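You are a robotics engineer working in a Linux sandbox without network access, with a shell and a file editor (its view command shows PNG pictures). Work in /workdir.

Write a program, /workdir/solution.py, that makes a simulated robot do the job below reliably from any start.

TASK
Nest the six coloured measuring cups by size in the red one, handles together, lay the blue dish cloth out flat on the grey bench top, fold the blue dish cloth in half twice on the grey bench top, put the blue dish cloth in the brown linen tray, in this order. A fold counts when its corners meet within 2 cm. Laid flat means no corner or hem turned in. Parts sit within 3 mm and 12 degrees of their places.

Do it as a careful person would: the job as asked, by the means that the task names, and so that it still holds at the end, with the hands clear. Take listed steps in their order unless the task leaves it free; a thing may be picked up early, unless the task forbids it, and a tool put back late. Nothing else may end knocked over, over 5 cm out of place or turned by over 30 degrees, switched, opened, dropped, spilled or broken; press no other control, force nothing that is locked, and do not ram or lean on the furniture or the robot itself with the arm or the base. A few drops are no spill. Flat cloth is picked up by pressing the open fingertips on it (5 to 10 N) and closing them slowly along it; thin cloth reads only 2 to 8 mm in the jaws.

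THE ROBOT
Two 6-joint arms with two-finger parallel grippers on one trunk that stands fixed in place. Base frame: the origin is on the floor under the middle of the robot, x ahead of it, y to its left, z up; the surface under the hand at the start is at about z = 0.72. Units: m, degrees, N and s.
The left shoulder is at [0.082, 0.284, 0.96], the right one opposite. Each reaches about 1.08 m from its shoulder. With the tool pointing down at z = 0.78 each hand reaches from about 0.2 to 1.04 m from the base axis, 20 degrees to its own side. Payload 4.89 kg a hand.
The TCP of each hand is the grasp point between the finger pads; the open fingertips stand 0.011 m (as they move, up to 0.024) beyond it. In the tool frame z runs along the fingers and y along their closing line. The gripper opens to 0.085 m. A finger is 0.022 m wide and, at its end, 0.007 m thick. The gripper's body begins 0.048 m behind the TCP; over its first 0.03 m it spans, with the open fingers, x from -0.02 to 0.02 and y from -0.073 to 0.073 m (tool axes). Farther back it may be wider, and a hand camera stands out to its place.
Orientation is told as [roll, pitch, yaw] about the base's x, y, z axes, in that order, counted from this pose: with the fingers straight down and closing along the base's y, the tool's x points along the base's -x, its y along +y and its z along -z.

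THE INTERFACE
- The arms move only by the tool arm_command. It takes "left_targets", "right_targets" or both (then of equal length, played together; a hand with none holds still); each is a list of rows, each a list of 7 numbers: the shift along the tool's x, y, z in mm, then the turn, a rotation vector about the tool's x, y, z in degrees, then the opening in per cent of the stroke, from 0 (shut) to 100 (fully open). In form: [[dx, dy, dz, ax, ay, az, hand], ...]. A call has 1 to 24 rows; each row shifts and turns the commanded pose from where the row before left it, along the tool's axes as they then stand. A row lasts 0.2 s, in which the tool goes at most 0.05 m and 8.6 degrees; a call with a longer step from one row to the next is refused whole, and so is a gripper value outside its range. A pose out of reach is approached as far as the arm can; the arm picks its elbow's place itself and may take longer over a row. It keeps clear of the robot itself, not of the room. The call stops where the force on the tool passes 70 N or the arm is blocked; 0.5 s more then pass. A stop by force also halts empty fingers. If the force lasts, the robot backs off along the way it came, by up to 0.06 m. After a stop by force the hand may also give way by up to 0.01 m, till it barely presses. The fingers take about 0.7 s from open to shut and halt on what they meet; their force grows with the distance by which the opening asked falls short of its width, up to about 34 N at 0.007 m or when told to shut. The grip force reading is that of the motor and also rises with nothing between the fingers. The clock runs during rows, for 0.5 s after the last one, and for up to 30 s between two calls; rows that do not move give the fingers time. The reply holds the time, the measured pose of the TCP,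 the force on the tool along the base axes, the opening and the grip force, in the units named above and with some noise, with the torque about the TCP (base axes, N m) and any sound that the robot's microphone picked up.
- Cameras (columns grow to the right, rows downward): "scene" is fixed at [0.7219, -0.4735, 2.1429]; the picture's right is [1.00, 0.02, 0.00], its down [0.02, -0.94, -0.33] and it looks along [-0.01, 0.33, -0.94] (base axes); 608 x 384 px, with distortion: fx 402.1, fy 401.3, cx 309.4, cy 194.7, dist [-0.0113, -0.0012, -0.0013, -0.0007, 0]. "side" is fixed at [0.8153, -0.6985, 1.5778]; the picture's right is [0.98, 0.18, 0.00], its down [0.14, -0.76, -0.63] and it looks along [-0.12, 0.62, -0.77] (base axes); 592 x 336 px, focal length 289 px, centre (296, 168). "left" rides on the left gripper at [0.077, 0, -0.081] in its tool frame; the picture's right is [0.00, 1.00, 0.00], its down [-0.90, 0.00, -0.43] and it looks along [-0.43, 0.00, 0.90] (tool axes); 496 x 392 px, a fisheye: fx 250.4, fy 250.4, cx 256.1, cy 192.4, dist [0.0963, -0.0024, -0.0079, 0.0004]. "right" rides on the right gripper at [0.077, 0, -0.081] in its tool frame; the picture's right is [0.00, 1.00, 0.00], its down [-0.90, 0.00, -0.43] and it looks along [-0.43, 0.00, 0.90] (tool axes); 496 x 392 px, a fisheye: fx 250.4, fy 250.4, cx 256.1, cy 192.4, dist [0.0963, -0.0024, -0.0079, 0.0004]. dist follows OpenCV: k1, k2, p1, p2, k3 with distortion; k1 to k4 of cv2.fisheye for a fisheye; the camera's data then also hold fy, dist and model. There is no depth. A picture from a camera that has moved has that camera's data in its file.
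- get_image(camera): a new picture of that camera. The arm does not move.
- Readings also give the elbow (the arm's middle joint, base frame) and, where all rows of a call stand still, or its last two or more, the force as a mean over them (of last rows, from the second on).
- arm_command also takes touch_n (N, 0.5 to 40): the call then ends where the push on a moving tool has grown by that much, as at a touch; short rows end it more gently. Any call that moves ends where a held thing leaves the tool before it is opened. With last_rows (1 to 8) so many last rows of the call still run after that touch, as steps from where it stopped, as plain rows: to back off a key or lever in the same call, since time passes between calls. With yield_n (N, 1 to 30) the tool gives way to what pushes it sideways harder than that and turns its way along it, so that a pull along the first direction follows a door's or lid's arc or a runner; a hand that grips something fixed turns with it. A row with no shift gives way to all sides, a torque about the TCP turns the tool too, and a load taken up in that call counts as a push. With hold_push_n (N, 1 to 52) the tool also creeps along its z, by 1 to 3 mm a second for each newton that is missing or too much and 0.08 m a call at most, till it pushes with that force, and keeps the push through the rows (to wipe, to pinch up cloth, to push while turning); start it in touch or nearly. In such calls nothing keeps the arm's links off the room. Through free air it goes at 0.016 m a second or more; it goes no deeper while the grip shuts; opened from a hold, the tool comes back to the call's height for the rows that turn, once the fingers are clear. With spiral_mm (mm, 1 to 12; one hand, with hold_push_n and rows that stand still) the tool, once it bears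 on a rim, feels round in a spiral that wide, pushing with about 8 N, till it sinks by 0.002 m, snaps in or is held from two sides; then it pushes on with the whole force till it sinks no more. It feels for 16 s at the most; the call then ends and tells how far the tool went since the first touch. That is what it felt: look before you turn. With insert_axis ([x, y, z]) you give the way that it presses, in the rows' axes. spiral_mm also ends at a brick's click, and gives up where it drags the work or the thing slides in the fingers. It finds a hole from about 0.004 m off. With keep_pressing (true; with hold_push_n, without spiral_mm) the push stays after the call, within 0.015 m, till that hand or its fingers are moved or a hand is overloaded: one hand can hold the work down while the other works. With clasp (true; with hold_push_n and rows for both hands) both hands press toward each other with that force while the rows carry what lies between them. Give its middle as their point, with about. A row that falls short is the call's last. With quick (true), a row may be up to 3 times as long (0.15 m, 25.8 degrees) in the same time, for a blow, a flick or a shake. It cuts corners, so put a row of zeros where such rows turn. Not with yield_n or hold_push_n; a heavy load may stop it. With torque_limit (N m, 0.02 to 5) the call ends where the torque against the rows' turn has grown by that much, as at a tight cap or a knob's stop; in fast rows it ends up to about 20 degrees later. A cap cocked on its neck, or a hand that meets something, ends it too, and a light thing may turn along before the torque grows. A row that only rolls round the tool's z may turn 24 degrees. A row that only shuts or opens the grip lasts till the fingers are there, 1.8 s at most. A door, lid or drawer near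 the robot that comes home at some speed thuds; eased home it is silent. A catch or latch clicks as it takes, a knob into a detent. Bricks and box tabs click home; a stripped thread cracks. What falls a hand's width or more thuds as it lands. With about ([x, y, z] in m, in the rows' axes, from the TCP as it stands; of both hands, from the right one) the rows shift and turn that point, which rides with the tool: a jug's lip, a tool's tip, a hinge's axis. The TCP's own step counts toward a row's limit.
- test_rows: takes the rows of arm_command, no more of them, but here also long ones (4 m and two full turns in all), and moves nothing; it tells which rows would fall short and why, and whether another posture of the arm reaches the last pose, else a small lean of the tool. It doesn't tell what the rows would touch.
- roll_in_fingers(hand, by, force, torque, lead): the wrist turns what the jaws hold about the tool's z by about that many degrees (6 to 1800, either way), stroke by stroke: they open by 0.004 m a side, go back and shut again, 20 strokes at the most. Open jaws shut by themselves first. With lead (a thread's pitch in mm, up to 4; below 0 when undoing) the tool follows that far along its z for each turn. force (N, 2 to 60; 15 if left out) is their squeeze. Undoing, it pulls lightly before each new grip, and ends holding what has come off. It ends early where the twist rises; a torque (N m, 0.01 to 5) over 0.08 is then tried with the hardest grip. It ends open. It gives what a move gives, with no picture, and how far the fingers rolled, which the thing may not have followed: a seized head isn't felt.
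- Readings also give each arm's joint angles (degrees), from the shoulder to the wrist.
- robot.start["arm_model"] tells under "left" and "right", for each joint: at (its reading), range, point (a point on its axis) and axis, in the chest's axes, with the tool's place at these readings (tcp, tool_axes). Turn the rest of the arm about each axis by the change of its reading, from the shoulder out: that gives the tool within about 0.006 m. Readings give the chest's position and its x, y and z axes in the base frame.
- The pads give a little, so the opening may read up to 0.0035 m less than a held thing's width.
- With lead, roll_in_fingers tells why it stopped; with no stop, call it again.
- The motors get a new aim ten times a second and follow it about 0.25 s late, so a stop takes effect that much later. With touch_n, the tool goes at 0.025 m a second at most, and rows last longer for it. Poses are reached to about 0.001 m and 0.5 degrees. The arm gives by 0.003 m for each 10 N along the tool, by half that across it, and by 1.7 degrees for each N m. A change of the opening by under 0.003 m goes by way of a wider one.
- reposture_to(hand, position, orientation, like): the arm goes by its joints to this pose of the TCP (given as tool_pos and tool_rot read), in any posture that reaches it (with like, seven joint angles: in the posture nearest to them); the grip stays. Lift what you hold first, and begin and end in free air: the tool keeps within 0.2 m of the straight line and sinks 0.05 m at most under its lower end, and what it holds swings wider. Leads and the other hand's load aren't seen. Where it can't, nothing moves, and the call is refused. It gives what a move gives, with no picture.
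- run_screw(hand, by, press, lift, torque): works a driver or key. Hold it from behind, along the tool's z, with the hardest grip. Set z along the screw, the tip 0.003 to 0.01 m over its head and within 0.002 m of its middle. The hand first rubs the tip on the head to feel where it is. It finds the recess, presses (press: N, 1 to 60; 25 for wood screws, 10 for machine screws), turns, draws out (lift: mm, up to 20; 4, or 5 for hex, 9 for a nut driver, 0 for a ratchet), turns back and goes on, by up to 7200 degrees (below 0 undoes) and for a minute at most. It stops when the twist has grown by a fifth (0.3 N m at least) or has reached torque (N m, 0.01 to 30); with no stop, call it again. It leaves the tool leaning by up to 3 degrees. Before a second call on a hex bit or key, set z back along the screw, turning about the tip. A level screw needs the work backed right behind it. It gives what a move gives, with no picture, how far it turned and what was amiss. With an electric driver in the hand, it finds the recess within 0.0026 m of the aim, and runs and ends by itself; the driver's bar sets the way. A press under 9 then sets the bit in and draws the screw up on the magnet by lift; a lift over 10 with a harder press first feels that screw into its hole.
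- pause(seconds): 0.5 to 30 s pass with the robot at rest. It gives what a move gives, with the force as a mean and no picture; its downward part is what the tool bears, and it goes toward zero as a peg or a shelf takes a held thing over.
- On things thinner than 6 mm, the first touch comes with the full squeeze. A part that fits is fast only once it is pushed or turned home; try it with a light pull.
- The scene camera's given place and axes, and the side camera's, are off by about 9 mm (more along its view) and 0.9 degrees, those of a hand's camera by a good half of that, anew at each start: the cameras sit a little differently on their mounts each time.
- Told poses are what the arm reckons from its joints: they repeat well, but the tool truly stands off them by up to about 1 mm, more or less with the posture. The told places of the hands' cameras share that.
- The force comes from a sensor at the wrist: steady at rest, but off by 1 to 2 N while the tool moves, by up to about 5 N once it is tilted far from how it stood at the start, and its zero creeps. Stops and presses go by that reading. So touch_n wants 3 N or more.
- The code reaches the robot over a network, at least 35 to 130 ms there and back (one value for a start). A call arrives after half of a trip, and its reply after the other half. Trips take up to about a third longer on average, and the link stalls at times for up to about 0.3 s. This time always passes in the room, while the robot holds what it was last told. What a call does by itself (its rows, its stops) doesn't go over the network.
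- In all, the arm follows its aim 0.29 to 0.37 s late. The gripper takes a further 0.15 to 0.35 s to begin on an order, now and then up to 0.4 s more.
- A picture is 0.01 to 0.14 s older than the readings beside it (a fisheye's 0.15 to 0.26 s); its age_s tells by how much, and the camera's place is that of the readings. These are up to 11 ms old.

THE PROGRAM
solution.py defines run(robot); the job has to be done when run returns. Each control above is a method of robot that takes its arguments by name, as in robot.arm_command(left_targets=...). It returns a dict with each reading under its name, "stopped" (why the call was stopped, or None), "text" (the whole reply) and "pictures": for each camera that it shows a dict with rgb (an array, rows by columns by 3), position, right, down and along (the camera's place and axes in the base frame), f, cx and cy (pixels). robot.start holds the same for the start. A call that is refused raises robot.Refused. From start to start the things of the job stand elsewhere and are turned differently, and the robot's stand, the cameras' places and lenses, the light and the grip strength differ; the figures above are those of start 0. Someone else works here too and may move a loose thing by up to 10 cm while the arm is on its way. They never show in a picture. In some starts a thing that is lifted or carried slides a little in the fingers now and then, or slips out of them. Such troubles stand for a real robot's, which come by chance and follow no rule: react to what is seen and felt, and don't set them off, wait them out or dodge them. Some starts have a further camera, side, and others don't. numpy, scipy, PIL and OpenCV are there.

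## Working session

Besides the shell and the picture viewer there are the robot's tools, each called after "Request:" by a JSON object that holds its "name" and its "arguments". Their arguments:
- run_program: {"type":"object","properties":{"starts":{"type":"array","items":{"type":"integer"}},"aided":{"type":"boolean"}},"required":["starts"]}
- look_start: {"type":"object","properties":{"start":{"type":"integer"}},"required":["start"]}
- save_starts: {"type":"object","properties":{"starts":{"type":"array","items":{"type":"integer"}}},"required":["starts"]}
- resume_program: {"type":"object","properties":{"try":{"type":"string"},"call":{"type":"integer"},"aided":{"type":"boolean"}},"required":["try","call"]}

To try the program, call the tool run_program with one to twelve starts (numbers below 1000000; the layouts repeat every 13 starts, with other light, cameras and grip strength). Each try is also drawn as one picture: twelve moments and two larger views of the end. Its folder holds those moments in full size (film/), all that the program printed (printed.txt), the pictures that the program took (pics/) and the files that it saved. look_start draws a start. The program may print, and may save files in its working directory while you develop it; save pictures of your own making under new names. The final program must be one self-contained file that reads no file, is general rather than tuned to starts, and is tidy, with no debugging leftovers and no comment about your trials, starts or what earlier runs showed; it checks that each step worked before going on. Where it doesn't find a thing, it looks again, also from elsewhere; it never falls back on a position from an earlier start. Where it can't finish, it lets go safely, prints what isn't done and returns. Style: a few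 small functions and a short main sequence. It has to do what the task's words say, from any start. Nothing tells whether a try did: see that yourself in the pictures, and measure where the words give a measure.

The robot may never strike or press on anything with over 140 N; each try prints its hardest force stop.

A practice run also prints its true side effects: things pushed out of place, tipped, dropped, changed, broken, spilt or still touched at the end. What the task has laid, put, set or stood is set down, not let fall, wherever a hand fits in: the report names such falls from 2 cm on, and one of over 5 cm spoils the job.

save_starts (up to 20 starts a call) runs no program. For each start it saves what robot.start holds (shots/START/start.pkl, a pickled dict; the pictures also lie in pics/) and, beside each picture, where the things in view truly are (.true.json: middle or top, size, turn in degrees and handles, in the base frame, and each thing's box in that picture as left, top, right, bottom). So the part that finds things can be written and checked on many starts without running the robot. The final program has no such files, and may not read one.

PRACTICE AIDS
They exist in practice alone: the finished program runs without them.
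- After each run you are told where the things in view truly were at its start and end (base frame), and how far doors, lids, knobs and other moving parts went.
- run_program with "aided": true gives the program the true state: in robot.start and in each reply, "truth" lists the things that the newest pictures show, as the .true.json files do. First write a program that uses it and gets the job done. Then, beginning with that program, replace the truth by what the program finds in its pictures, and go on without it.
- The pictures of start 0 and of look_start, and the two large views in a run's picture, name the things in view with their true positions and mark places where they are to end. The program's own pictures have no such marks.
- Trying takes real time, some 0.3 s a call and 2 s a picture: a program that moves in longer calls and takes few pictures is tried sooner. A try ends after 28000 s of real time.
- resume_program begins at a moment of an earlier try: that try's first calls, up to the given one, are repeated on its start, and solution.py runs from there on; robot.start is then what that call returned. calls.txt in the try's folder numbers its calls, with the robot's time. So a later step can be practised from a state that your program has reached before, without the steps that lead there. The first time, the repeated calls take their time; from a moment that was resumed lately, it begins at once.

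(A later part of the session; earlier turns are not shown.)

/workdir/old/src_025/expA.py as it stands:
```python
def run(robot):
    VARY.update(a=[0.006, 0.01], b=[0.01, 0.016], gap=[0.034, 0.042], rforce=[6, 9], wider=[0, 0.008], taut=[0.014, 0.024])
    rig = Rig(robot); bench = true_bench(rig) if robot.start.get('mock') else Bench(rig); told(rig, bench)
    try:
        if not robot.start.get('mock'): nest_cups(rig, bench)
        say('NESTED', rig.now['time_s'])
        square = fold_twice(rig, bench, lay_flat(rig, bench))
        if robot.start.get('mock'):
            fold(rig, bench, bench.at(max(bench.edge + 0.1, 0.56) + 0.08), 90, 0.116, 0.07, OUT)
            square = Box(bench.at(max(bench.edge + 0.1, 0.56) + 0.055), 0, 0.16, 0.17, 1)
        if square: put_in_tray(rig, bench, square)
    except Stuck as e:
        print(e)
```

```bash
cd /workdir; cat src/expA.py src/dbg.py; cat sm.sh mk.sh
```

```text
def run(robot):
    mock = robot.start.get('mock')
    rig = Rig(robot); bench = true_bench(rig) if mock else Bench(rig); told(rig, bench)
    try:
        if not mock: nest_cups(rig, bench)
        say('NESTED', rig.now['time_s'])
        for cycle in range(2):
            square = fold_twice(rig, bench, lay_flat(rig, bench))
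            if mock:
                fold(rig, bench, bench.at(max(bench.edge + 0.1, 0.56) + 0.08), 90, 0.116, P['gap2'], OUT, 12)
                square = Box(bench.at(max(bench.edge + 0.1, 0.56) + 0.055), 0, 0.16, 0.17, 1)
                top = see_cloth(rig, bench, bench.at(0.7)); ring = open_ring(top, find_corners(top))
                sweep(rig, bench, ring[0]); smooth(rig, bench, 0.31, ring[0], ring[1]); smooth(rig, bench, 0.31, ring[1], ring[2]); smooth(rig, bench, 0.31, ring[2], ring[3]); fetch(rig, bench, top, [])
            if square: put_in_tray(rig, bench, square)
            if mock or rig.now['time_s'] > 480: break
    except Stuck as e:
        print(e)

import pickle, time
LOG = []
def say(*a):
    with open('out.txt', 'a') as f:
        print(*[np.round(x, 4).tolist() if isinstance(x, (np.ndarray, float)) else x for x in a], file=f)
def cloth(arms):
    for th in getattr(arms, 'shot', arms.now).get('truth', []):
        if th['name'] == 'blue dish cloth':
            return th
def thing(arms, name):
    for th in getattr(arms, 'shot', {}).get('truth', []) + arms.robot.start.get('truth', []):
        if th['name'] == name:
            return th
def keep(entry):
    LOG.append(entry)
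    with open('log.pkl', 'ab') as f:
        pickle.dump(entry, f)
def snap(arms, cam, tag):
    if cam not in HANDS and cam not in arms.robot.start['pictures']: return
    arms.picture(cam)
    keep((tag, cam, {**arms.now, **arms.shot}))
    c = cloth(arms)
    say('pic', len(LOG) - 1, tag, cam, arms.now['time_s'], c and (c['own_corners'], c['lies_open'], c['top_z']))
    return c
_move = Arms.move
def _checked(self, paths, **k):
    s = _move(self, paths, **k)
    for h, path in paths.items():
        goal = [p for p, _, _ in path if p is not None]
        if 'touch_n' not in k and (s or (goal and 'hold_push_n' not in k and np.linalg.norm(goal[-1] - self.pos(h)) > 0.012)):
            say('!!SHORT', h, self.now['time_s'], np.array(goal[-1] if goal else [0]), self.pos(h), s, self.width(h), self.force(h))
    return s
Arms.move = _checked
NPIC = [0]
def sides(c):
    oc = np.array(c['own_corners'])
    return (np.linalg.norm(oc - np.roll(oc, 1, 0), axis=1) * 1000).round().astype(int).tolist()
def gaps(c):
    c = np.array(c['own_corners']); return sorted(int(round(1000 * np.linalg.norm(c[i] - c[j]))) for i, j in itertools.combinations(range(4), 2))
def shown(top, corners, plan, tag, points=()):
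    rig = RIG[0]; im = RIG[1].sample(top.points)[:, :, ::-1].astype(np.float32)
    im = np.clip(im * min(2.2, 225 / np.percentile(im, 98)), 0, 255).astype(np.uint8)
    px = lambda q: tuple(int(round(a)) for a in ((q - top.origin)[1::-1] / CELL))
    for k in corners:
        cv2.putText(im, '%d' % (k.fit * 100), px(k.pos), 0, 0.38, (0, 0, 0), 1)
    c = cloth(rig)
    for k in (c['own_corners'] if c else []): cv2.circle(im, px(np.array(k)), 2, (0, 0, 255), -1)
    for h, g in (plan.grips if plan else {}).items():
        s = start_of(g); cv2.line(im, px(s - g.inward * g.gap / 2), px(s + g.inward * g.gap / 2), (0, 255, 255) if h == 'left' else (0, 128, 255), 2)
    for p in points: cv2.circle(im, px(p), 2, (0, 255, 0), -1)
    cv2.imwrite('top_%02d_%s.png' % (NPIC[0], tag), im[20:-20, 20:-20])
    say('SEE', NPIC[0], '#%d' % (len(LOG) - 1), tag, 't', rig.now['time_s'], 'area %.3f' % (top.area / SIDE ** 2), [int(k.fit * 100) for k in corners],
        c and ('open', c['lies_open'], sides(c) if tag in ('p', 'open') else gaps(c), c['top_z']),
        plan and 'plan facing %d yaw %d span %.3f/%.3f away %d' % (plan.facing, plan.yaw, plan.span, plan.hold.length, plan.away))
    NPIC[0] += 1
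RIG = []
_view = Rig.view
def _logged(self, hand):
    v = _view(self, hand)
    RIG[:] = [self, v]
    keep(('view', hand, {**self.now, **self.shot, 'mount': self.mount[hand]}))
    return v
Rig.view = _logged
def report(rig, colours, name, cup):
    t = [t for t in rig.shot.get('truth', []) if t['name'] == name + ' nesting cup']
    line = ['cup', len(LOG) - 1, name]
    if cup:
        line += ['fit %.2f tilt %.0f' % (cup.fit, tilt_of(cup)), cup.rim.round(3), '%.0f' % bearing(cup.axes[:, 0])]
        if t:
            t = t[0]; p = np.array(t['centre']) - (t['size'][0] - t['size'][1]) / 2 * heading(t['yaw']) + 0.028 * UP
            line += ['err', ((cup.rim - p) * 1000).round(1), '%.1f' % wrap(bearing(cup.axes[:, 0]) - t['yaw']), t['tilt']]
    say(*line)
def told(rig, bench):
    b, tr, bo = (thing(rig, n) for n in ('grey bench top', 'linen tray', 'drying board'))
    say('BENCH', bench.edge, bench.lane, bench.tray.middle, bench.tray.yaw, bench.board,
        b and tr and bo and ('err', round(bench.edge - b['top'][0] + 0.345, 3), (bench.tray.middle - tr['top']).round(3).tolist(), round(bench.board[1] - bo['centre'][1] + 0.125, 3)))
def fresh(robot):
    """For resumed tries."""
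    robot.start = {**robot.start, **robot.pause(seconds=0.5)}
    rig = Rig.__new__(Rig); Arms.__init__(rig, robot)
    rig.mount = {h: (np.zeros(6), 9) for h in HANDS}
    rig.move({h: [(PARK[h], down(), STROKE)] + STILL * 2 for h in HANDS})
    for h in HANDS: rig.view(h)
    robot.start['pictures'] = {}
    return rig
def fake_nest(rig, bench):
    bench.nest = [Cup('red', bench.board + [0.03, 0.047, 0.088], turn(UP, 90))]
def true_bench(rig):
    b = Bench.__new__(Bench); top, tr, bo = (thing(rig, n) for n in ('grey bench top', 'linen tray', 'drying board'))
    b.edge = top['top'][0] - 0.345; b.tray = Tray(np.array(tr['top']), wrap(4 * tr['yaw']) / 4)
    b.board = np.array([bo['centre'][0], bo['centre'][1] - 0.125, 0.72]); fake_nest(rig, b)
    return b
REC = {}

import json, random
RECS = []; VARY = {}; STATE = [None]
def record(rig, top, corners):
    c = cloth(rig)
    if not c: return
    STATE[0] = dict(own=c['own_corners'], open=c['lies_open'], topz=c['top_z'], area=top.area / SIDE ** 2, fits=[(k.pos[:2].tolist(), k.fit) for k in corners], flat=bool(open_ring(top, corners)))
    if RECS and 'after' not in RECS[-1]: RECS[-1]['after'] = STATE[0]
    json.dump(RECS, open('recs.json', 'w'), default=float)
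    rnd = random.Random(int(top.blue.sum() * 1000)); P.update({k: rnd.choice(v) for k, v in VARY.items()}); REC.clear()
def recorded(plan):
    RECS.append(dict(P=dict(P), before=STATE[0], facing=plan.facing, hem=plan.hold.hem, away=bool(plan.away), yaw=plan.yaw, span=plan.span, length=plan.hold.length, grips={h: [g.pos.tolist(), g.inward.tolist()] for h, g in plan.grips.items()}, **REC))
def boxed(top, box, tag, points=()):
    shown(top, [], None, tag, points); c = cloth(RIG[0])
    say('BOX', tag, box.middle[:2].round(3), 'yaw %.1f depth %.3f width %.3f filled %.2f' % box[1:], c and c['own_corners'])

def closed(rig, ring):
    rig.picture('right'); c = None
    for e in LOG[::-1]:
        c = c or next((t for t in e[2].get('truth', []) if t['name'] == 'blue dish cloth'), None)
    oc = np.array(c['own_corners'])
    say('CLOSE #%d' % (len(LOG) - 4), rig.now['time_s'], sides(c), c['top_z'], 'seen %d' % (1000 * shortest_side(ring)[0]) if None not in ring else '',
        *['None' if k is None else '%.1f:%d,%d' % (k.fit, *np.round((oc[np.linalg.norm(oc - k.pos, axis=1).argmin()] - k.pos) @ k.hems.T * 1000)) for k in ring])
def phase(rig, tag, cam='left'):
    rig.picture(cam); keep((tag, cam, {**rig.now, **rig.shot})); c = cloth(rig)
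    if c:
        oc = np.array(c['own_corners']); say('PH #%d' % (len(LOG) - 1), tag, gaps(c), ((oc - level(oc.mean(0)) - 0.72 * UP) * 1000).round().astype(int).tolist(), c['top_z'])
#!/bin/bash
# sm.sh rundirs : short cloth log
for d in "$@"; do echo "== $d"; sed -n '/^NESTED/,$p' $d/out.txt | sed 's/np.float64//g; s/[(),]//g; s/'"'"'//g; s/ None//g; s/plan facing/F/' | grep -v '^taut.* 0.[0-9]*$' | awk '/^pinch/{printf " | pinch %s %s", $3,$6; next} /^taut/{printf " | %s %s", $1,$2; next} {printf "\n%s", substr($0,1,210)}'; echo; done
#!/bin/bash
# mk.sh extra files...  -> solution.py ; lib0.py
cd /workdir
CORE="src/base.py src/cam.py src/reach.py src/calib.py src/eyes.py src/cup_see.py src/bench.py src/cup_do.py src/cloth_see.py src/cloth_do.py src/fold.py"
cat $CORE > lib0.py
cat $CORE "$@" > solution.py
python -c "import ast;ast.parse(open('solution.py').read())"
```

```bash
cd /workdir; cat src/base.py src/reach.py src/eyes.py src/bench.py
```

```text
import functools
import itertools
from collections import namedtuple

import cv2
import numpy as np
from scipy import ndimage
from scipy.spatial.transform import Rotation as Rot

HANDS = ("left", "right")
OUTWARD = {"left": 1.0, "right": -1.0}
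DOWN = np.diag([-1.0, 1.0, -1.0])      # tool axes with the fingers straight down
UP = np.array([0.0, 0.0, 1.0])
STROKE = 0.085
STILL = [(None, None, None)]          # a waypoint that keeps position, axes and gap


class Stuck(Exception):
    """A step can't be finished."""


def unit(v):
    v = np.asarray(v, float)
    return v / max(np.linalg.norm(v), 1e-12)


def wrap(deg):
    return (deg + 180.0) % 360.0 - 180.0


def turn(axis, deg):
    return Rot.from_rotvec(unit(axis) * np.radians(deg)).as_matrix()


def down(yaw=0.0, pitch=0.0, roll=0.0):
    """Tool axes for an orientation told as the robot tells it."""
    return Rot.from_euler("xyz", [roll, pitch, yaw], degrees=True).as_matrix() @ DOWN


def tip_reach(gap):
    """How far the fingertips stand beyond the TCP at this opening."""
    sine = 0.651 - (STROKE - gap) / 0.1143
    return 0.011 + 0.05715 * (np.sqrt(1 - sine ** 2) - 0.759)


def solve(misfit, x, soft, prior=None, rounds=4):
    """Robust least squares from x on; a prior is (expected values, weights). Also gives the misfit left."""
    expected, weights = prior or (x, np.full(len(x), 1e-3))
    for _ in range(rounds):
        left = misfit(x)
        slopes = np.stack([(misfit(x + d) - left) / 1e-5 for d in np.eye(len(x)) * 1e-5], axis=1)
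        trust = 1 / (1 + (left / soft) ** 2)
        normal = slopes.T @ (slopes * trust[:, None]) + np.diag(weights ** 2)
        x = x - np.linalg.solve(normal, slopes.T @ (trust * left) + weights ** 2 * (x - expected))
    return x, misfit(x)


def heading(deg):
    return np.array([np.cos(np.radians(deg)), np.sin(np.radians(deg)), 0.0])


def bearing(v):
    return np.degrees(np.arctan2(v[1], v[0]))


def level(v):
    return np.array([v[0], v[1], 0.0])


def swing_twist(start, end):
    """The turn between two tool orientations: a tilt of the tool's z (rotation vector), then a roll (degrees)."""
    relative = start.T @ end
    axis = np.cross(UP, relative[:, 2])
    swing = unit(axis) * np.arctan2(np.linalg.norm(axis), relative[2, 2])
    return swing, bearing((Rot.from_rotvec(-swing).as_matrix() @ relative)[:, 0])


class Arms:
    """Moves of both hands to poses in the base frame."""

    def __init__(self, robot):
        self.robot = robot
        self.now = robot.start
        self.gap = {h: min(self.now[h + "_finger_gap"], STROKE) for h in HANDS}

    def pos(self, hand):
        return np.array(self.now[hand + "_tool_pos"], float)

    def rot(self, hand):
        roll, pitch, yaw = self.now[hand + "_tool_rot"]
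        return down(yaw, pitch, roll)

    def force(self, hand):
        return np.array(self.now.get(hand + "_mean force", self.now[hand + "_force"]), float)

    def width(self, hand):
        return self.now[hand + "_finger_gap"]

    def rows(self, paths, step, spin):
        """Rows that take each hand through its (position, axes, gap) waypoints, in step with the other."""
        state = {h: (self.pos(h), self.rot(h), self.gap[h]) for h in paths}
        rows = {h: [] for h in paths}
        for k in range(max(len(path) for path in paths.values())):
            legs, count = {}, 1
            for h, path in paths.items():
                p0, r0, _ = state[h]
                state[h] = [old if new is None else new for old, new in zip(state[h], (path[k:] + STILL)[0])]
                p1, r1, gap = state[h]
                swing, twist = swing_twist(r0, r1)
                twist += 360 * round((wrist_roll(h, p0, r0) - wrist_roll(h, p1, r1) - twist) / 360)
                legs[h] = (np.subtract(p1, p0), r0, swing, twist, gap)
                count = max(count, int(np.ceil(max(np.linalg.norm(legs[h][0]) / step,
                                                   np.hypot(np.degrees(np.linalg.norm(swing)), twist) / spin))))
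            for h, (shift, r0, swing, twist, gap) in legs.items():
                axes = [r0 @ Rot.from_rotvec(swing * t).as_matrix() @ turn(UP, twist * t)
                        for t in np.linspace(0, 1, count + 1)]
                for a, b in zip(axes, axes[1:]):
                    row = [*(a.T @ shift * 1000 / count), *Rot.from_matrix(a.T @ b).as_rotvec(degrees=True),
                           np.clip(gap / STROKE * 100, 0, 100)]
                    rows[h].append([round(float(v), 4) for v in row])
        return rows

    def move(self, paths, step=0.045, spin=8.4, **options):
        """Plays the waypoints; returns why the robot stopped, or None."""
        rows = self.rows(paths, step, spin)
        for first in range(0, len(next(iter(rows.values()))), 24):
            part = {h: r[first:first + 24] for h, r in rows.items()}
            self.now = self.robot.arm_command(**{h + "_targets": r for h, r in part.items()}, **options)
            self.gap.update({h: r[-1][6] / 100 * STROKE for h, r in part.items()})
            if self.now["stopped"]:
                break
        return self.now["stopped"]

    def go(self, hand, pos=None, rot=None, gap=None, **options):
        return self.move({hand: [(pos, rot, gap)]}, **options)

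    def picture(self, camera):
        self.shot = self.robot.get_image(camera=camera)
        return self.shot["pictures"][camera]


ARM_BASE = {"left": np.array([0.06, 0.42, 0.96]), "right": np.array([0.06, -0.42, 0.96])}
FULL_STRETCH = 0.805                   # shoulder to first wrist joint, elbow still a little bent
FULL_ROLL = 173.5                      # of the last joint, either way
HAND_BALLS = np.array([[0, 0.03, -0.01, 0.016], [0, -0.03, -0.01, 0.016], [0, 0.042, -0.055, 0.026],   # centre, radius
                       [0, -0.042, -0.055, 0.026], [0, 0, -0.11, 0.045], [0, 0, -0.175, 0.048],
                       [0, 0, -0.242, 0.07], [0.077, 0, -0.09, 0.032]])


def first_wrist(hand, pos, rot):
    """The first wrist joint seen from the shoulder, and the arm's heading, with the tool at this pose."""
    wrist = np.asarray(pos) - 0.242 * rot[:, 2] - ARM_BASE[hand]
    swing = np.degrees(np.arcsin(min(0.134 / np.hypot(*wrist[:2]), 1.0)))
    ahead = heading(bearing(wrist) + OUTWARD[hand] * swing)
    return wrist - 0.1 * unit(np.cross(rot[:, 2], np.cross(UP, ahead))), ahead


def stretch(hand, pos, rot):
    joint, ahead = first_wrist(hand, pos, rot)
    return np.hypot(joint @ ahead, joint[2])


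def wrist_roll(hand, pos, rot):
    """The angle of the arm's last joint with the tool at this pose."""
    link = np.cross(rot[:, 2], np.cross(UP, first_wrist(hand, pos, rot)[1])) @ rot
    return bearing(-link)


def within_roll(hand, pos, rot, side):
    """The nearest orientation that the last joint reaches when it is wound to that side (1 or -1)."""
    beyond = wrap(wrist_roll(hand, pos, rot) - side * (FULL_ROLL - 1))
    return rot @ turn(UP, beyond) if 0 < beyond * side < 90 else rot


def reaches(hand, pos, rot):
    return stretch(hand, pos, rot) < FULL_STRETCH and abs(wrist_roll(hand, pos, rot)) < FULL_ROLL


def leaned(hand, pos, rot, axis=None, most=60):
    """The orientation nearest to rot, leaned outward (about axis, if given) as far as the arm needs to reach pos."""
    outward = np.cross(unit(level(np.asarray(pos) - ARM_BASE[hand])), UP)
    axis = outward if axis is None else axis * np.sign(axis @ outward)
    for angle in range(0, most + 1, 2):
        tilted = turn(axis, angle) @ rot
        if stretch(hand, pos, tilted) < FULL_STRETCH:
            break
    return tilted


def arm_balls(hand, pos, rot):
    """Balls (centre and radius) that cover the hand, the wrist and the forearm."""
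    joint, ahead = first_wrist(hand, pos, rot)
    inline = (joint @ ahead) * ahead + joint[2] * UP
    span = np.linalg.norm(inline)
    along = (0.425 ** 2 - 0.392 ** 2 + span ** 2) / (2 * span)
    rise = unit(np.cross(inline, np.cross(UP, ahead))) * np.sqrt(max(0.425 ** 2 - along ** 2, 0))
    links = np.vstack([joint, np.linspace(inline, inline * along / span + rise, 6)]) + ARM_BASE[hand]
    return np.r_[np.c_[pos + HAND_BALLS[:, :3] @ rot.T, HAND_BALLS[:, 3]], np.c_[links, np.full(7, 0.065)]]


def room_between(poses):
    """The least distance between the two arms at these tool poses."""
    a, b = (arm_balls(h, *poses[h][:2]) for h in HANDS)
    return np.min(np.linalg.norm(a[:, None, :3] - b[:, :3], axis=2) - a[:, 3:] - b[:, 3])


PARK = {"left": np.array([0.52, 0.40, 1.0]), "right": np.array([0.52, -0.40, 1.0])}
SIGHT = np.array([-0.14, 0.0, 0.99])   # the middle of what a hand camera sees past its fingers, in tool axes


def other(hand):
    return HANDS[hand == "left"]


class Rig(Arms):
    """The arms with their hand cameras."""

    def __init__(self, robot):
        super().__init__(robot)
        self.mount = {h: find_mount(robot.start["pictures"][h]) for h in HANDS}

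    def view(self, hand):
        """A new picture of a hand's camera, placed by the best mount found so far."""
        picture = self.picture(hand)
        if self.mount[hand][1] > 0.22 and self.width(hand) > STROKE - 0.0003:
            self.mount[hand] = min(self.mount[hand], find_mount(picture), key=lambda found: found[1])
        view = View(picture)
        view.pos, view.axes = mounted(self.pos(hand), self.rot(hand), self.mount[hand][0])
        return view

    def look(self, hand, target, distance, yaw=0.0, park=True):
        """Looks at a point from as straight above as the arm reaches; the other hand gets out of the way."""
        axis = np.cross(unit(level(target - ARM_BASE[hand])), UP)
        roll = wrist_roll(hand, target, down(yaw))
        yaw -= np.sign(roll) * max(abs(roll) - FULL_ROLL + 20, 0)
        for lean in range(0, 50, 2):
            rot = turn(axis, lean) @ down(yaw) @ turn([0, 1, 0], 8)
            pos = target - rot @ (distance * SIGHT + CAMERA_AT)
            if reaches(hand, pos, rot):
                break
        paths = {hand: [(pos, rot, None)] + STILL * 2}
        if park:
            paths[other(hand)] = [(PARK[other(hand)], down(), None)]
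        self.move(paths)
        return self.view(hand)


BENCH_Z = 0.72
TRAY_SIDE, TRAY_WALL, TRAY_FLOOR = 0.22, 0.03, 0.005
BOARD_HALF, BOARD_HEIGHT = 0.17, 0.012
Tray = namedtuple("Tray", "middle yaw")


def bench_grid(xs, ys, height=0.0, cell=0.002):
    x, y = np.meshgrid(np.arange(*xs, cell), np.arange(*ys, cell), indexing="ij")
    return np.stack([x, y, np.full(x.shape, BENCH_Z + height)], axis=-1)


def find_edge(colours):
    """The x of the bench top's near edge, or None: a sharp step between two grey bands, all along the picture."""
    grid = bench_grid((0.28, 0.68), (-0.42, 0.1))
    strips = np.log(cv2.blur(colours.view.sample(grid, colours.rgb), (15, 1)) + 1)
    grey = ndimage.minimum_filter1d(colours.view.sample(grid, (colours.vivid < 0.25).astype(np.float32)), 21, axis=0)
    bands = ndimage.median_filter(strips, (9, 1, 1))
    sharp = np.linalg.norm(strips[9:-5] - strips[5:-9], axis=2)
    lasting = np.linalg.norm(bands[14:] - bands[:-14], axis=2)
    clear = np.percentile(np.minimum(sharp, 1.2 * lasting) * grey[7:-7], 45, axis=1)
    return grid[7 + clear.argmax(), 0, 0] + 0.004 if clear.max() > 0.04 else None


def wooden_patches(colours, edge, height):
    """The brown patches on the bench, each as its points at that height."""
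    grid = bench_grid((edge + 0.01, edge + 0.62), (-0.68, 0.55), height)
    brown = colours.view.sample(grid, colours.like(25, 26, 0.22).astype(np.float32)) > 0.5
    labels, count = ndimage.label(ndimage.binary_fill_holes(cv2.morphologyEx(brown.astype(np.uint8), cv2.MORPH_OPEN, np.ones((3, 3)))))
    return [grid[labels == label] for label in np.nonzero(np.bincount(labels.ravel()) > 4000)[0] if label]


def find_tray(colours, edge, limit):
    """The tray by its rim, right of y = limit, or None. The far sides count: the near ones show with their wall."""
    for points in sorted(wooden_patches(colours, edge, TRAY_WALL), key=lambda patch: patch[:, 1].mean()):
        _, sides, angle = cv2.minAreaRect(points[:, :2].astype(np.float32))
        if points[:, 1].mean() < limit and all(-0.015 < side - TRAY_SIDE < 0.035 for side in sides):
            yaw = wrap(4 * angle) / 4
            middle = (BENCH_Z + TRAY_FLOOR) * UP
            for axis in (heading(yaw), heading(yaw + 90)):
                low, high = np.min(points @ axis), np.max(points @ axis)
                share = ramp(colours.view.pos @ axis - (low + high) / 2, 0.3)
                middle = middle + axis * (share * (low + TRAY_SIDE / 2) + (1 - share) * (high - TRAY_SIDE / 2))
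            return Tray(middle, yaw)


def find_board(colours, edge, tray):
    """The middle of the board's side that faces the tray, or None."""
    for points in wooden_patches(colours, edge, 0):
        xs = np.unique(points[:, 0])
        if points[:, 1].min() > tray.middle[1] + TRAY_SIDE and xs[-1] - xs[0] > 1.8 * BOARD_HALF:
            ys = np.array([points[points[:, 0] == x, 1].min() for x in xs])
            return np.array([xs[0] + BOARD_HALF, np.percentile(ys, 25), BENCH_Z])


class Bench:
    """The bench top's near edge, the tray, and the lane for the cloth between the tray and the cups' board."""

    def __init__(self, rig):
        self.edge = self.tray = self.board = self.nest = None
        edges = []
        for aim in ((0.47, -0.15), (0.56, -0.08), (0.51, 0.0), (0.6, -0.2), (0.45, -0.3), (0.7, -0.1)):
            colours = Colours(rig.look("right", np.array([*aim, BENCH_Z]), 0.5))
            if (edge := find_edge(colours)) and not self.edge:
                self.edge = next((known for known in edges if abs(known - edge) < 0.01), None)
                edges.append(edge)
            if self.edge and self.update(colours):
                return
        raise Stuck("the bench, its board and the tray can't be made out")

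    def update(self, colours):
        """Takes over what this picture shows of the tray and the board; tells whether both are known."""
        self.tray = find_tray(colours, self.edge, 0 if self.board is None else self.board[1] - 0.1) or self.tray
        board = self.tray and find_board(colours, self.edge, self.tray)
        self.board = self.board if board is None else board
        return self.board is not None

    @property
    def cups(self):
        return self.board + [0.04, 0.2, 0.04]

    @property
    def lane(self):
        turned = np.radians(self.tray.yaw)
        return (self.board[1] + self.tray.middle[1] + TRAY_SIDE / 2 * (np.cos(turned) + abs(np.sin(turned)))) / 2

    def at(self, x, height=0.0):
        return np.array([x, self.lane, BENCH_Z + height])

    def room(self, pos, rot, gap):
        """How clear a hand at this pose is of the tray's wall, the cups and their board, and of the near edge."""
        fingers = finger_points(pos, rot, gap)
        balls = np.r_[np.c_[fingers, np.zeros(len(fingers))], np.c_[pos + HAND_BALLS[2:, :3] @ rot.T, HAND_BALLS[2:, 3]]]
        off = np.abs((balls[:, :3] - self.tray.middle) @ turn(UP, self.tray.yaw))[:, :2].max(axis=1)
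        tray = np.maximum(np.abs(off - TRAY_SIDE / 2 + 0.004) - 0.004, balls[:, 2] - BENCH_Z - TRAY_WALL)
        x, y, z = (balls[:, :3] - self.board).T
        board = np.max([np.abs(x) - BOARD_HALF, -y, z - BOARD_HEIGHT], axis=0)
        things = np.min([tray, board, cup_distance(self.nest, balls[:, :3]) - 0.005], axis=0)
        return min((things - balls[:, 3]).min(), fingers[::4, 0].min() - self.edge + 0.006)
```

```bash
cd /workdir; cat src/cloth_see.py src/fold.py
```

```text
SIDE = 0.333                           # the cloth's side
PERIOD, WHITE_HEM = 0.0393, 0.01       # of its stripes; the one along a hem is white, the opposite one blue
CELL = 0.002                           # grain of the top views
HEM_STEP = 0.015
Spot = namedtuple("Spot", "pos hems kind fit")         # on the cloth's outline; hems: along the stripes, then across them


def stripes(across):
    """How blue the cloth is at this distance from the hem that has a blue stripe."""
    return np.clip((0.0128 - np.abs((across + 0.0042 + PERIOD / 2) % PERIOD - PERIOD / 2)) / 0.004 + 0.5, 0, 1)


def blueness(rgb):
    """From 0 to 1 for each pixel: how much it has the blue of the cloth."""
    logs = np.log(rgb.astype(np.float32) + 6)
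    logs -= np.median(logs[::4, ::4].reshape(-1, 3) - logs[::4, ::4, 1].reshape(-1, 1), axis=0)
    tint = np.minimum(logs[..., 2] - logs[..., 0], 3.0 * (logs[..., 1] - logs[..., 0]))
    return np.clip((cv2.GaussianBlur(tint, (0, 0), 0.5) - 0.15) / 0.42, 0, 1)


def disc(radius):
    size = 2 * int(round(radius / CELL)) + 1
    return cv2.getStructuringElement(cv2.MORPH_ELLIPSE, (size, size))


class TopView:
    """The cloth as seen from straight above, on a grid round a point of the bench."""

    def __init__(self, view, middle, reach=0.32):
        count = int(reach / CELL)
        self.origin = np.asarray(middle, float) - [count * CELL, count * CELL, 0]
        self.points = self.place(np.stack(np.mgrid[:2 * count + 1, :2 * count + 1], -1))
        blue = view.sample(self.points, blueness(view.rgb))
        solid = cv2.morphologyEx((blue > 0.6).astype(np.uint8), cv2.MORPH_OPEN, np.ones((2, 2), np.uint8))
        labels, count = ndimage.label(cv2.morphologyEx(solid, cv2.MORPH_CLOSE, disc(0.014)))
        sizes = np.bincount(labels.ravel(), minlength=2)[1:]
        self.mask = ndimage.binary_fill_holes(labels == 1 + sizes.argmax())
        self.blue = blue * cv2.dilate(self.mask.astype(np.uint8), disc(0.024))
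        self.soft = cv2.GaussianBlur(self.blue, (0, 0), 0.6)
        self.area = self.mask.sum() * CELL ** 2
        self.body = self.points[self.mask]

    def place(self, cells):
        cells = np.asarray(cells, float)
        return self.origin + np.concatenate([cells * CELL, np.zeros_like(cells[..., :1])], -1)

    def at(self, points, image):
        return value_at(image, (np.asarray(points) - self.origin)[..., 1::-1] / CELL)


def weave(along, across, kind):
    """How blue the flat cloth is at these distances from the two hems of a corner."""
    inside = ramp(np.minimum(along, SIDE - along), 0.004) * ramp(np.minimum(across, SIDE - across), 0.004)
    return inside * stripes(SIDE - across if kind else across)


def corner_window(along, across):
    near = (np.minimum(along, across) > -0.028) & (np.maximum(along, across) < 0.075) & (along + across < 0.095)
    return near * (0.4 + (np.hypot(along, across) < 0.04))


def fit_patch(top, spot, run, window):
    """Fits a spot that lies this far along and across the stripes from its corner; a fit of 1 is perfect."""
    along, across = np.meshgrid(*[np.arange(-0.027, 0.075, CELL)] * 2)
    weight = window(along, across)
    along, across, weight = (v[weight > 0] for v in (along, across, weight))
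    blue = weave(along + run[0], across + run[1], spot.kind)

    def misfit(x):
        first, second = spot.hems @ turn(UP, -np.degrees(x[2]))
        return top.at(spot.pos + level(x) + along[:, None] * first + across[:, None] * second, top.soft) - blue

    x, left = solve(misfit, np.zeros(3), 0.5, (np.zeros(3), np.array([150.0, 150.0, 1.0])), rounds=6)
    return Spot(spot.pos + level(x), spot.hems @ turn(UP, -np.degrees(x[2])), spot.kind,
                1 - np.average(left ** 2, weights=weight) / 0.25)


def trace_hem(top, corner, hem):
    """Follows one hem from a corner for as long as it lies open on the bench; gives (length, spot) pairs."""
    def window(*offsets):
        return (np.abs(offsets[hem]) < 0.02) * (np.abs(offsets[1 - hem] - 0.014) < 0.03)

    spot, trace, misses = corner, [], 0
    for length in np.arange(HEM_STEP, SIDE - 0.01, HEM_STEP):
        ahead = spot._replace(pos=spot.pos + HEM_STEP * spot.hems[hem])
        spot = fit_patch(top, ahead, np.eye(2)[hem] * length, window)
        if spot.fit > 0.84 and spot.hems[hem] @ ahead.hems[hem] > 0.96:
            trace.append((length, spot))
            misses = 0
        elif (misses := misses + 1) > 2:
            break
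        else:
            spot = ahead
    return trace


def find_corners(top, least=0.8):
    """The corners that lie open on the bench, best first."""
    rows, cols = np.nonzero(top.mask)
    padded = np.pad(top.blue, 60)[rows.min():rows.max() + 121, cols.min():cols.max() + 121][::2, ::2]
    offsets = np.stack(np.mgrid[-22:23, -22:23], -1) * 2 * CELL
    scores, guesses = [], []
    for angle, kind, side in itertools.product(range(0, 360, 6), (0, 1), (90, -90)):
        hems = np.array([heading(angle), heading(angle + side)])
        along, across = np.moveaxis(offsets @ hems[:, :2].T, 2, 0)
        blue, weight = weave(along, across, kind).astype(np.float32), corner_window(along, across).astype(np.float32)
        error = (cv2.matchTemplate(padded ** 2, weight, cv2.TM_CCORR) + np.sum(weight * blue ** 2)
                 - 2 * cv2.matchTemplate(padded, weight * blue, cv2.TM_CCORR))
        scores.append(1 - error / weight.sum() / 0.25)
        guesses.append((hems, kind, 0))
    best, which = np.max(scores, axis=0), np.argmax(scores, axis=0)
    peaks = np.argwhere((best == ndimage.maximum_filter(best, 9)) & (best > least - 0.15))
    rough = [Spot(top.place(2 * cell + [rows.min() - 16, cols.min() - 16]), *guesses[which[tuple(cell)]]) for cell in peaks]
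    corners = []
    for corner in sorted((fit_patch(top, spot, (0, 0), corner_window) for spot in rough), key=lambda c: -c.fit):
        if corner.fit > least and all(np.linalg.norm(corner.pos - c.pos) > 0.05 for c in corners):
            corners.append(corner)
    return corners


def find_tips(top):
    """The points where the cloth's outline sticks out, as (place, direction into the cloth, bluntness)."""
    outline = max(cv2.findContours(top.mask.astype(np.uint8), cv2.RETR_EXTERNAL, cv2.CHAIN_APPROX_NONE)[0], key=len)
    cells = outline[:, 0, ::-1]
    window = disc(0.05).astype(np.float32)
    cover = cv2.filter2D(top.mask.astype(np.float32), -1, window / window.sum())[cells[:, 0], cells[:, 1]]
    tips = []
    for i in np.argsort(cover):
        place = top.place(cells[i])
        if cover[i] < 0.52 and all(np.linalg.norm(place - tip[0]) > 0.06 for tip in tips):
            near = top.body[np.linalg.norm(top.body - place, axis=1) < 0.055]
            tips.append((place, unit(near.mean(axis=0) - place), cover[i]))
    return tips


def closer_corner(view, corner):
    """A corner as a close look shows it, or None; its fit now tells how much of the blue at its tip lies in place."""
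    def window(along, across):
        return (np.minimum(along, across) > -0.01) * (np.maximum(along, across) < 0.045) * (np.maximum(along, across) > 0.02)

    top = TopView(view, corner.pos, 0.12)
    for spot in find_corners(top) if top.area > 0.002 else []:
        if np.linalg.norm(spot.pos - corner.pos) < 0.03 and spot.hems[0] @ corner.hems[0] > 0.9:
            spot = fit_patch(top, spot, (0, 0), window)
            tip = np.array([[0.0025, 0.0025], [0.004, 0.0025], [0.006, 0.0025]]) + [0, (WHITE_HEM - 0.0005) * spot.kind]
            return spot._replace(fit=view.sample((spot.pos + tip @ spot.hems)[None], blueness(view.rgb)).mean())


def see_cloth(rig, bench, aim):
    """A top view of the cloth, from over the place where it is expected or else from over where it shows."""
    detours = [bench.at(bench.edge + 0.2), bench.tray.middle, bench.at(bench.edge + 0.45), bench.cups]
    for _ in range(8):
        aim = level(aim) + (BENCH_Z + 0.001) * UP
        view = rig.look("right", aim - [0.02, 0, 0], 0.5)
        top = TopView(view, aim)
        if top.area > 0.06 * SIDE ** 2:
            middle = (top.body.min(axis=0) + top.body.max(axis=0)) / 2
            if np.linalg.norm(middle - aim) < 0.09:
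                bench.update(Colours(view))
                return top
            aim = middle
        elif detours:
            aim = detours.pop(0)
    raise Stuck("the cloth is nowhere in sight")


Box = namedtuple("Box", "middle yaw depth width filled")
LEAN = 35                              # of the hands while they lay a folded cloth down
BITE = 0.04                            # how much of the folded cloth the fingers take in


def outline_box(top):
    """The least rectangle round the cloth: its depth lies along the heading yaw, which is within 45 degrees of x."""
    yaw = wrap(4 * cv2.minAreaRect(top.body[:, :2].astype(np.float32))[2]) / 4
    spots = top.body @ turn(UP, yaw)
    low, high = np.percentile(spots, [0.1, 99.9], axis=0)
    depth, width, _ = high - low + CELL
    return Box(turn(UP, yaw) @ (low + high) / 2, yaw, depth, width, top.area / (depth * width))


def laying_curve(end, yaw, run, hanging):
    """The fingertips' way while they lay so much hanging cloth down toward the robot."""
    return [end + run * (1 - t) * heading(yaw) + hanging * (1 - t ** 1.8) * UP for t in np.linspace(0, 1, 15)]


def slip_out(rig, back):
    """Opens the leaning hands with their lower fingers kept in place, and draws them back from the crease, then up."""
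    paths = {}
    for h in holding(rig):
        opened = rig.pos(h) + 0.02 * rig.rot(h)[:, 1] * np.sign(rig.rot(h)[2, 1])
        paths[h] = [(opened, None, 0.04), *STILL * 2, (opened + back, None, None), (opened + 1.2 * back + 0.09 * UP, None, None)]
    rig.move(paths, step=0.01)


def fold(rig, bench, middle, yaw, span, gap, facing, force):
    """Pinches the cloth on its middle line, lifts it till both halves hang and lays it down; gives the new top view."""
    turn_in(rig, middle, yaw, facing, gap)
    come_down(rig, pair(middle, yaw, span, facing, gap=gap))
    curve = laying_curve(bench.at(max(bench.edge + 0.1, 0.56), 0.014), 0, 0.28, (SIDE - gap) / 2)
    if not pinch(rig, {h: np.zeros(3) for h in HANDS}, force):
        let_go(rig)
    elif (carry(rig, swing(middle + 0.17 * UP, yaw, curve[0] + 0.01 * UP, span, facing, LEAN), 0.025)
          and not phase(rig, 'hang') and carry(rig, [pair(point, 0, span, facing, LEAN) for point in curve[1:] + curve[-1:]], 0.04)):
        phase(rig, 'laid')
        slip_out(rig, -0.06 * heading(0))
    else:
        haul(rig, bench)
    return see_cloth(rig, bench, curve[-1] + [0.07, 0, 0])


def fold_twice(rig, bench, ring):
    """Folds the flat cloth in half and in half again; gives its outline's box, or None if a fold is off."""
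    middles = [(a.pos + b.pos) / 2 for a, b in zip(ring, ring[1:] + ring)]
    right, *_, left = sorted(middles, key=lambda point: point[1])
    yaw = bearing(left - right) - 90
    top = fold(rig, bench, (left + right) / 2, yaw, 0.262, P['gap1'], IN, 7)
    strip = outline_box(top)
    boxed(top, strip, 'fold1')
    if not (strip.depth < SIDE / 2 + 0.015 and abs(strip.width - SIDE) < 0.025):
        return None
    white_hem = unit(sum((corner.kind - 0.5) * corner.pos for corner in ring)) @ heading(yaw + 90)
    middle = strip.middle + (0.081 - strip.depth / 2) * heading(strip.yaw) + WHITE_HEM / 2 * white_hem * heading(strip.yaw + 90)
    top = fold(rig, bench, middle, strip.yaw + 90, 0.116, P['gap2'], OUT, P['force2'])
    square = outline_box(top)
    boxed(top, square, 'fold2', [middle])
    return square if max(square.depth, square.width) < SIDE / 2 + 0.025 else None


def take_folded(rig, square):
    """Pinches all layers of the folded cloth at its crease with the right hand; tells whether it has them."""
    ahead = heading(square.yaw)
    grip = Grip(square.middle + (BITE - square.depth / 2) * ahead, ahead, BITE + 0.014, heading(square.yaw + 90))
    rot = down(square.yaw + 90)
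    come_down(rig, {"right": (tip_pose(start_of(grip) + 0.004 * UP, rot, grip.gap), rot, grip.gap)})
    return pinch(rig, {"right": grip.pos - start_of(grip)})


def put_in_tray(rig, bench, square):
    """Carries the folded cloth to the tray and lays it in; gives the top view that follows."""
    if take_folded(rig, square):
        phase(rig, 'taken', 'right')
        yaw, hanging = bench.tray.yaw, SIDE / 2 - BITE
        end = bench.tray.middle + (BITE - SIDE / 4) * heading(yaw) + 0.014 * UP
        curve = [pair(point, yaw, 0, OUT, LEAN, splay=0) for point in laying_curve(end, yaw, 0.2, hanging + 0.01)]
        lift = pair(square.middle + 0.2 * UP, square.yaw, 0, OUT, LEAN / 2, splay=0)
        over = pair(end + 0.2 * heading(yaw) + 0.19 * UP, yaw, 0, OUT, LEAN, splay=0)
        if carry(rig, [lift, over, curve[0]], 0.025, ["right"]) and not phase(rig, 'hang', 'right') and carry(rig, curve[1:] + curve[-1:], 0.04, ["right"]):
            phase(rig, 'laid', 'right')
            slip_out(rig, -0.045 * heading(yaw) + 0.02 * UP)
    let_go(rig)
    top = see_cloth(rig, bench, bench.tray.middle)
    boxed(top, outline_box(top), 'tray')
    return top
```

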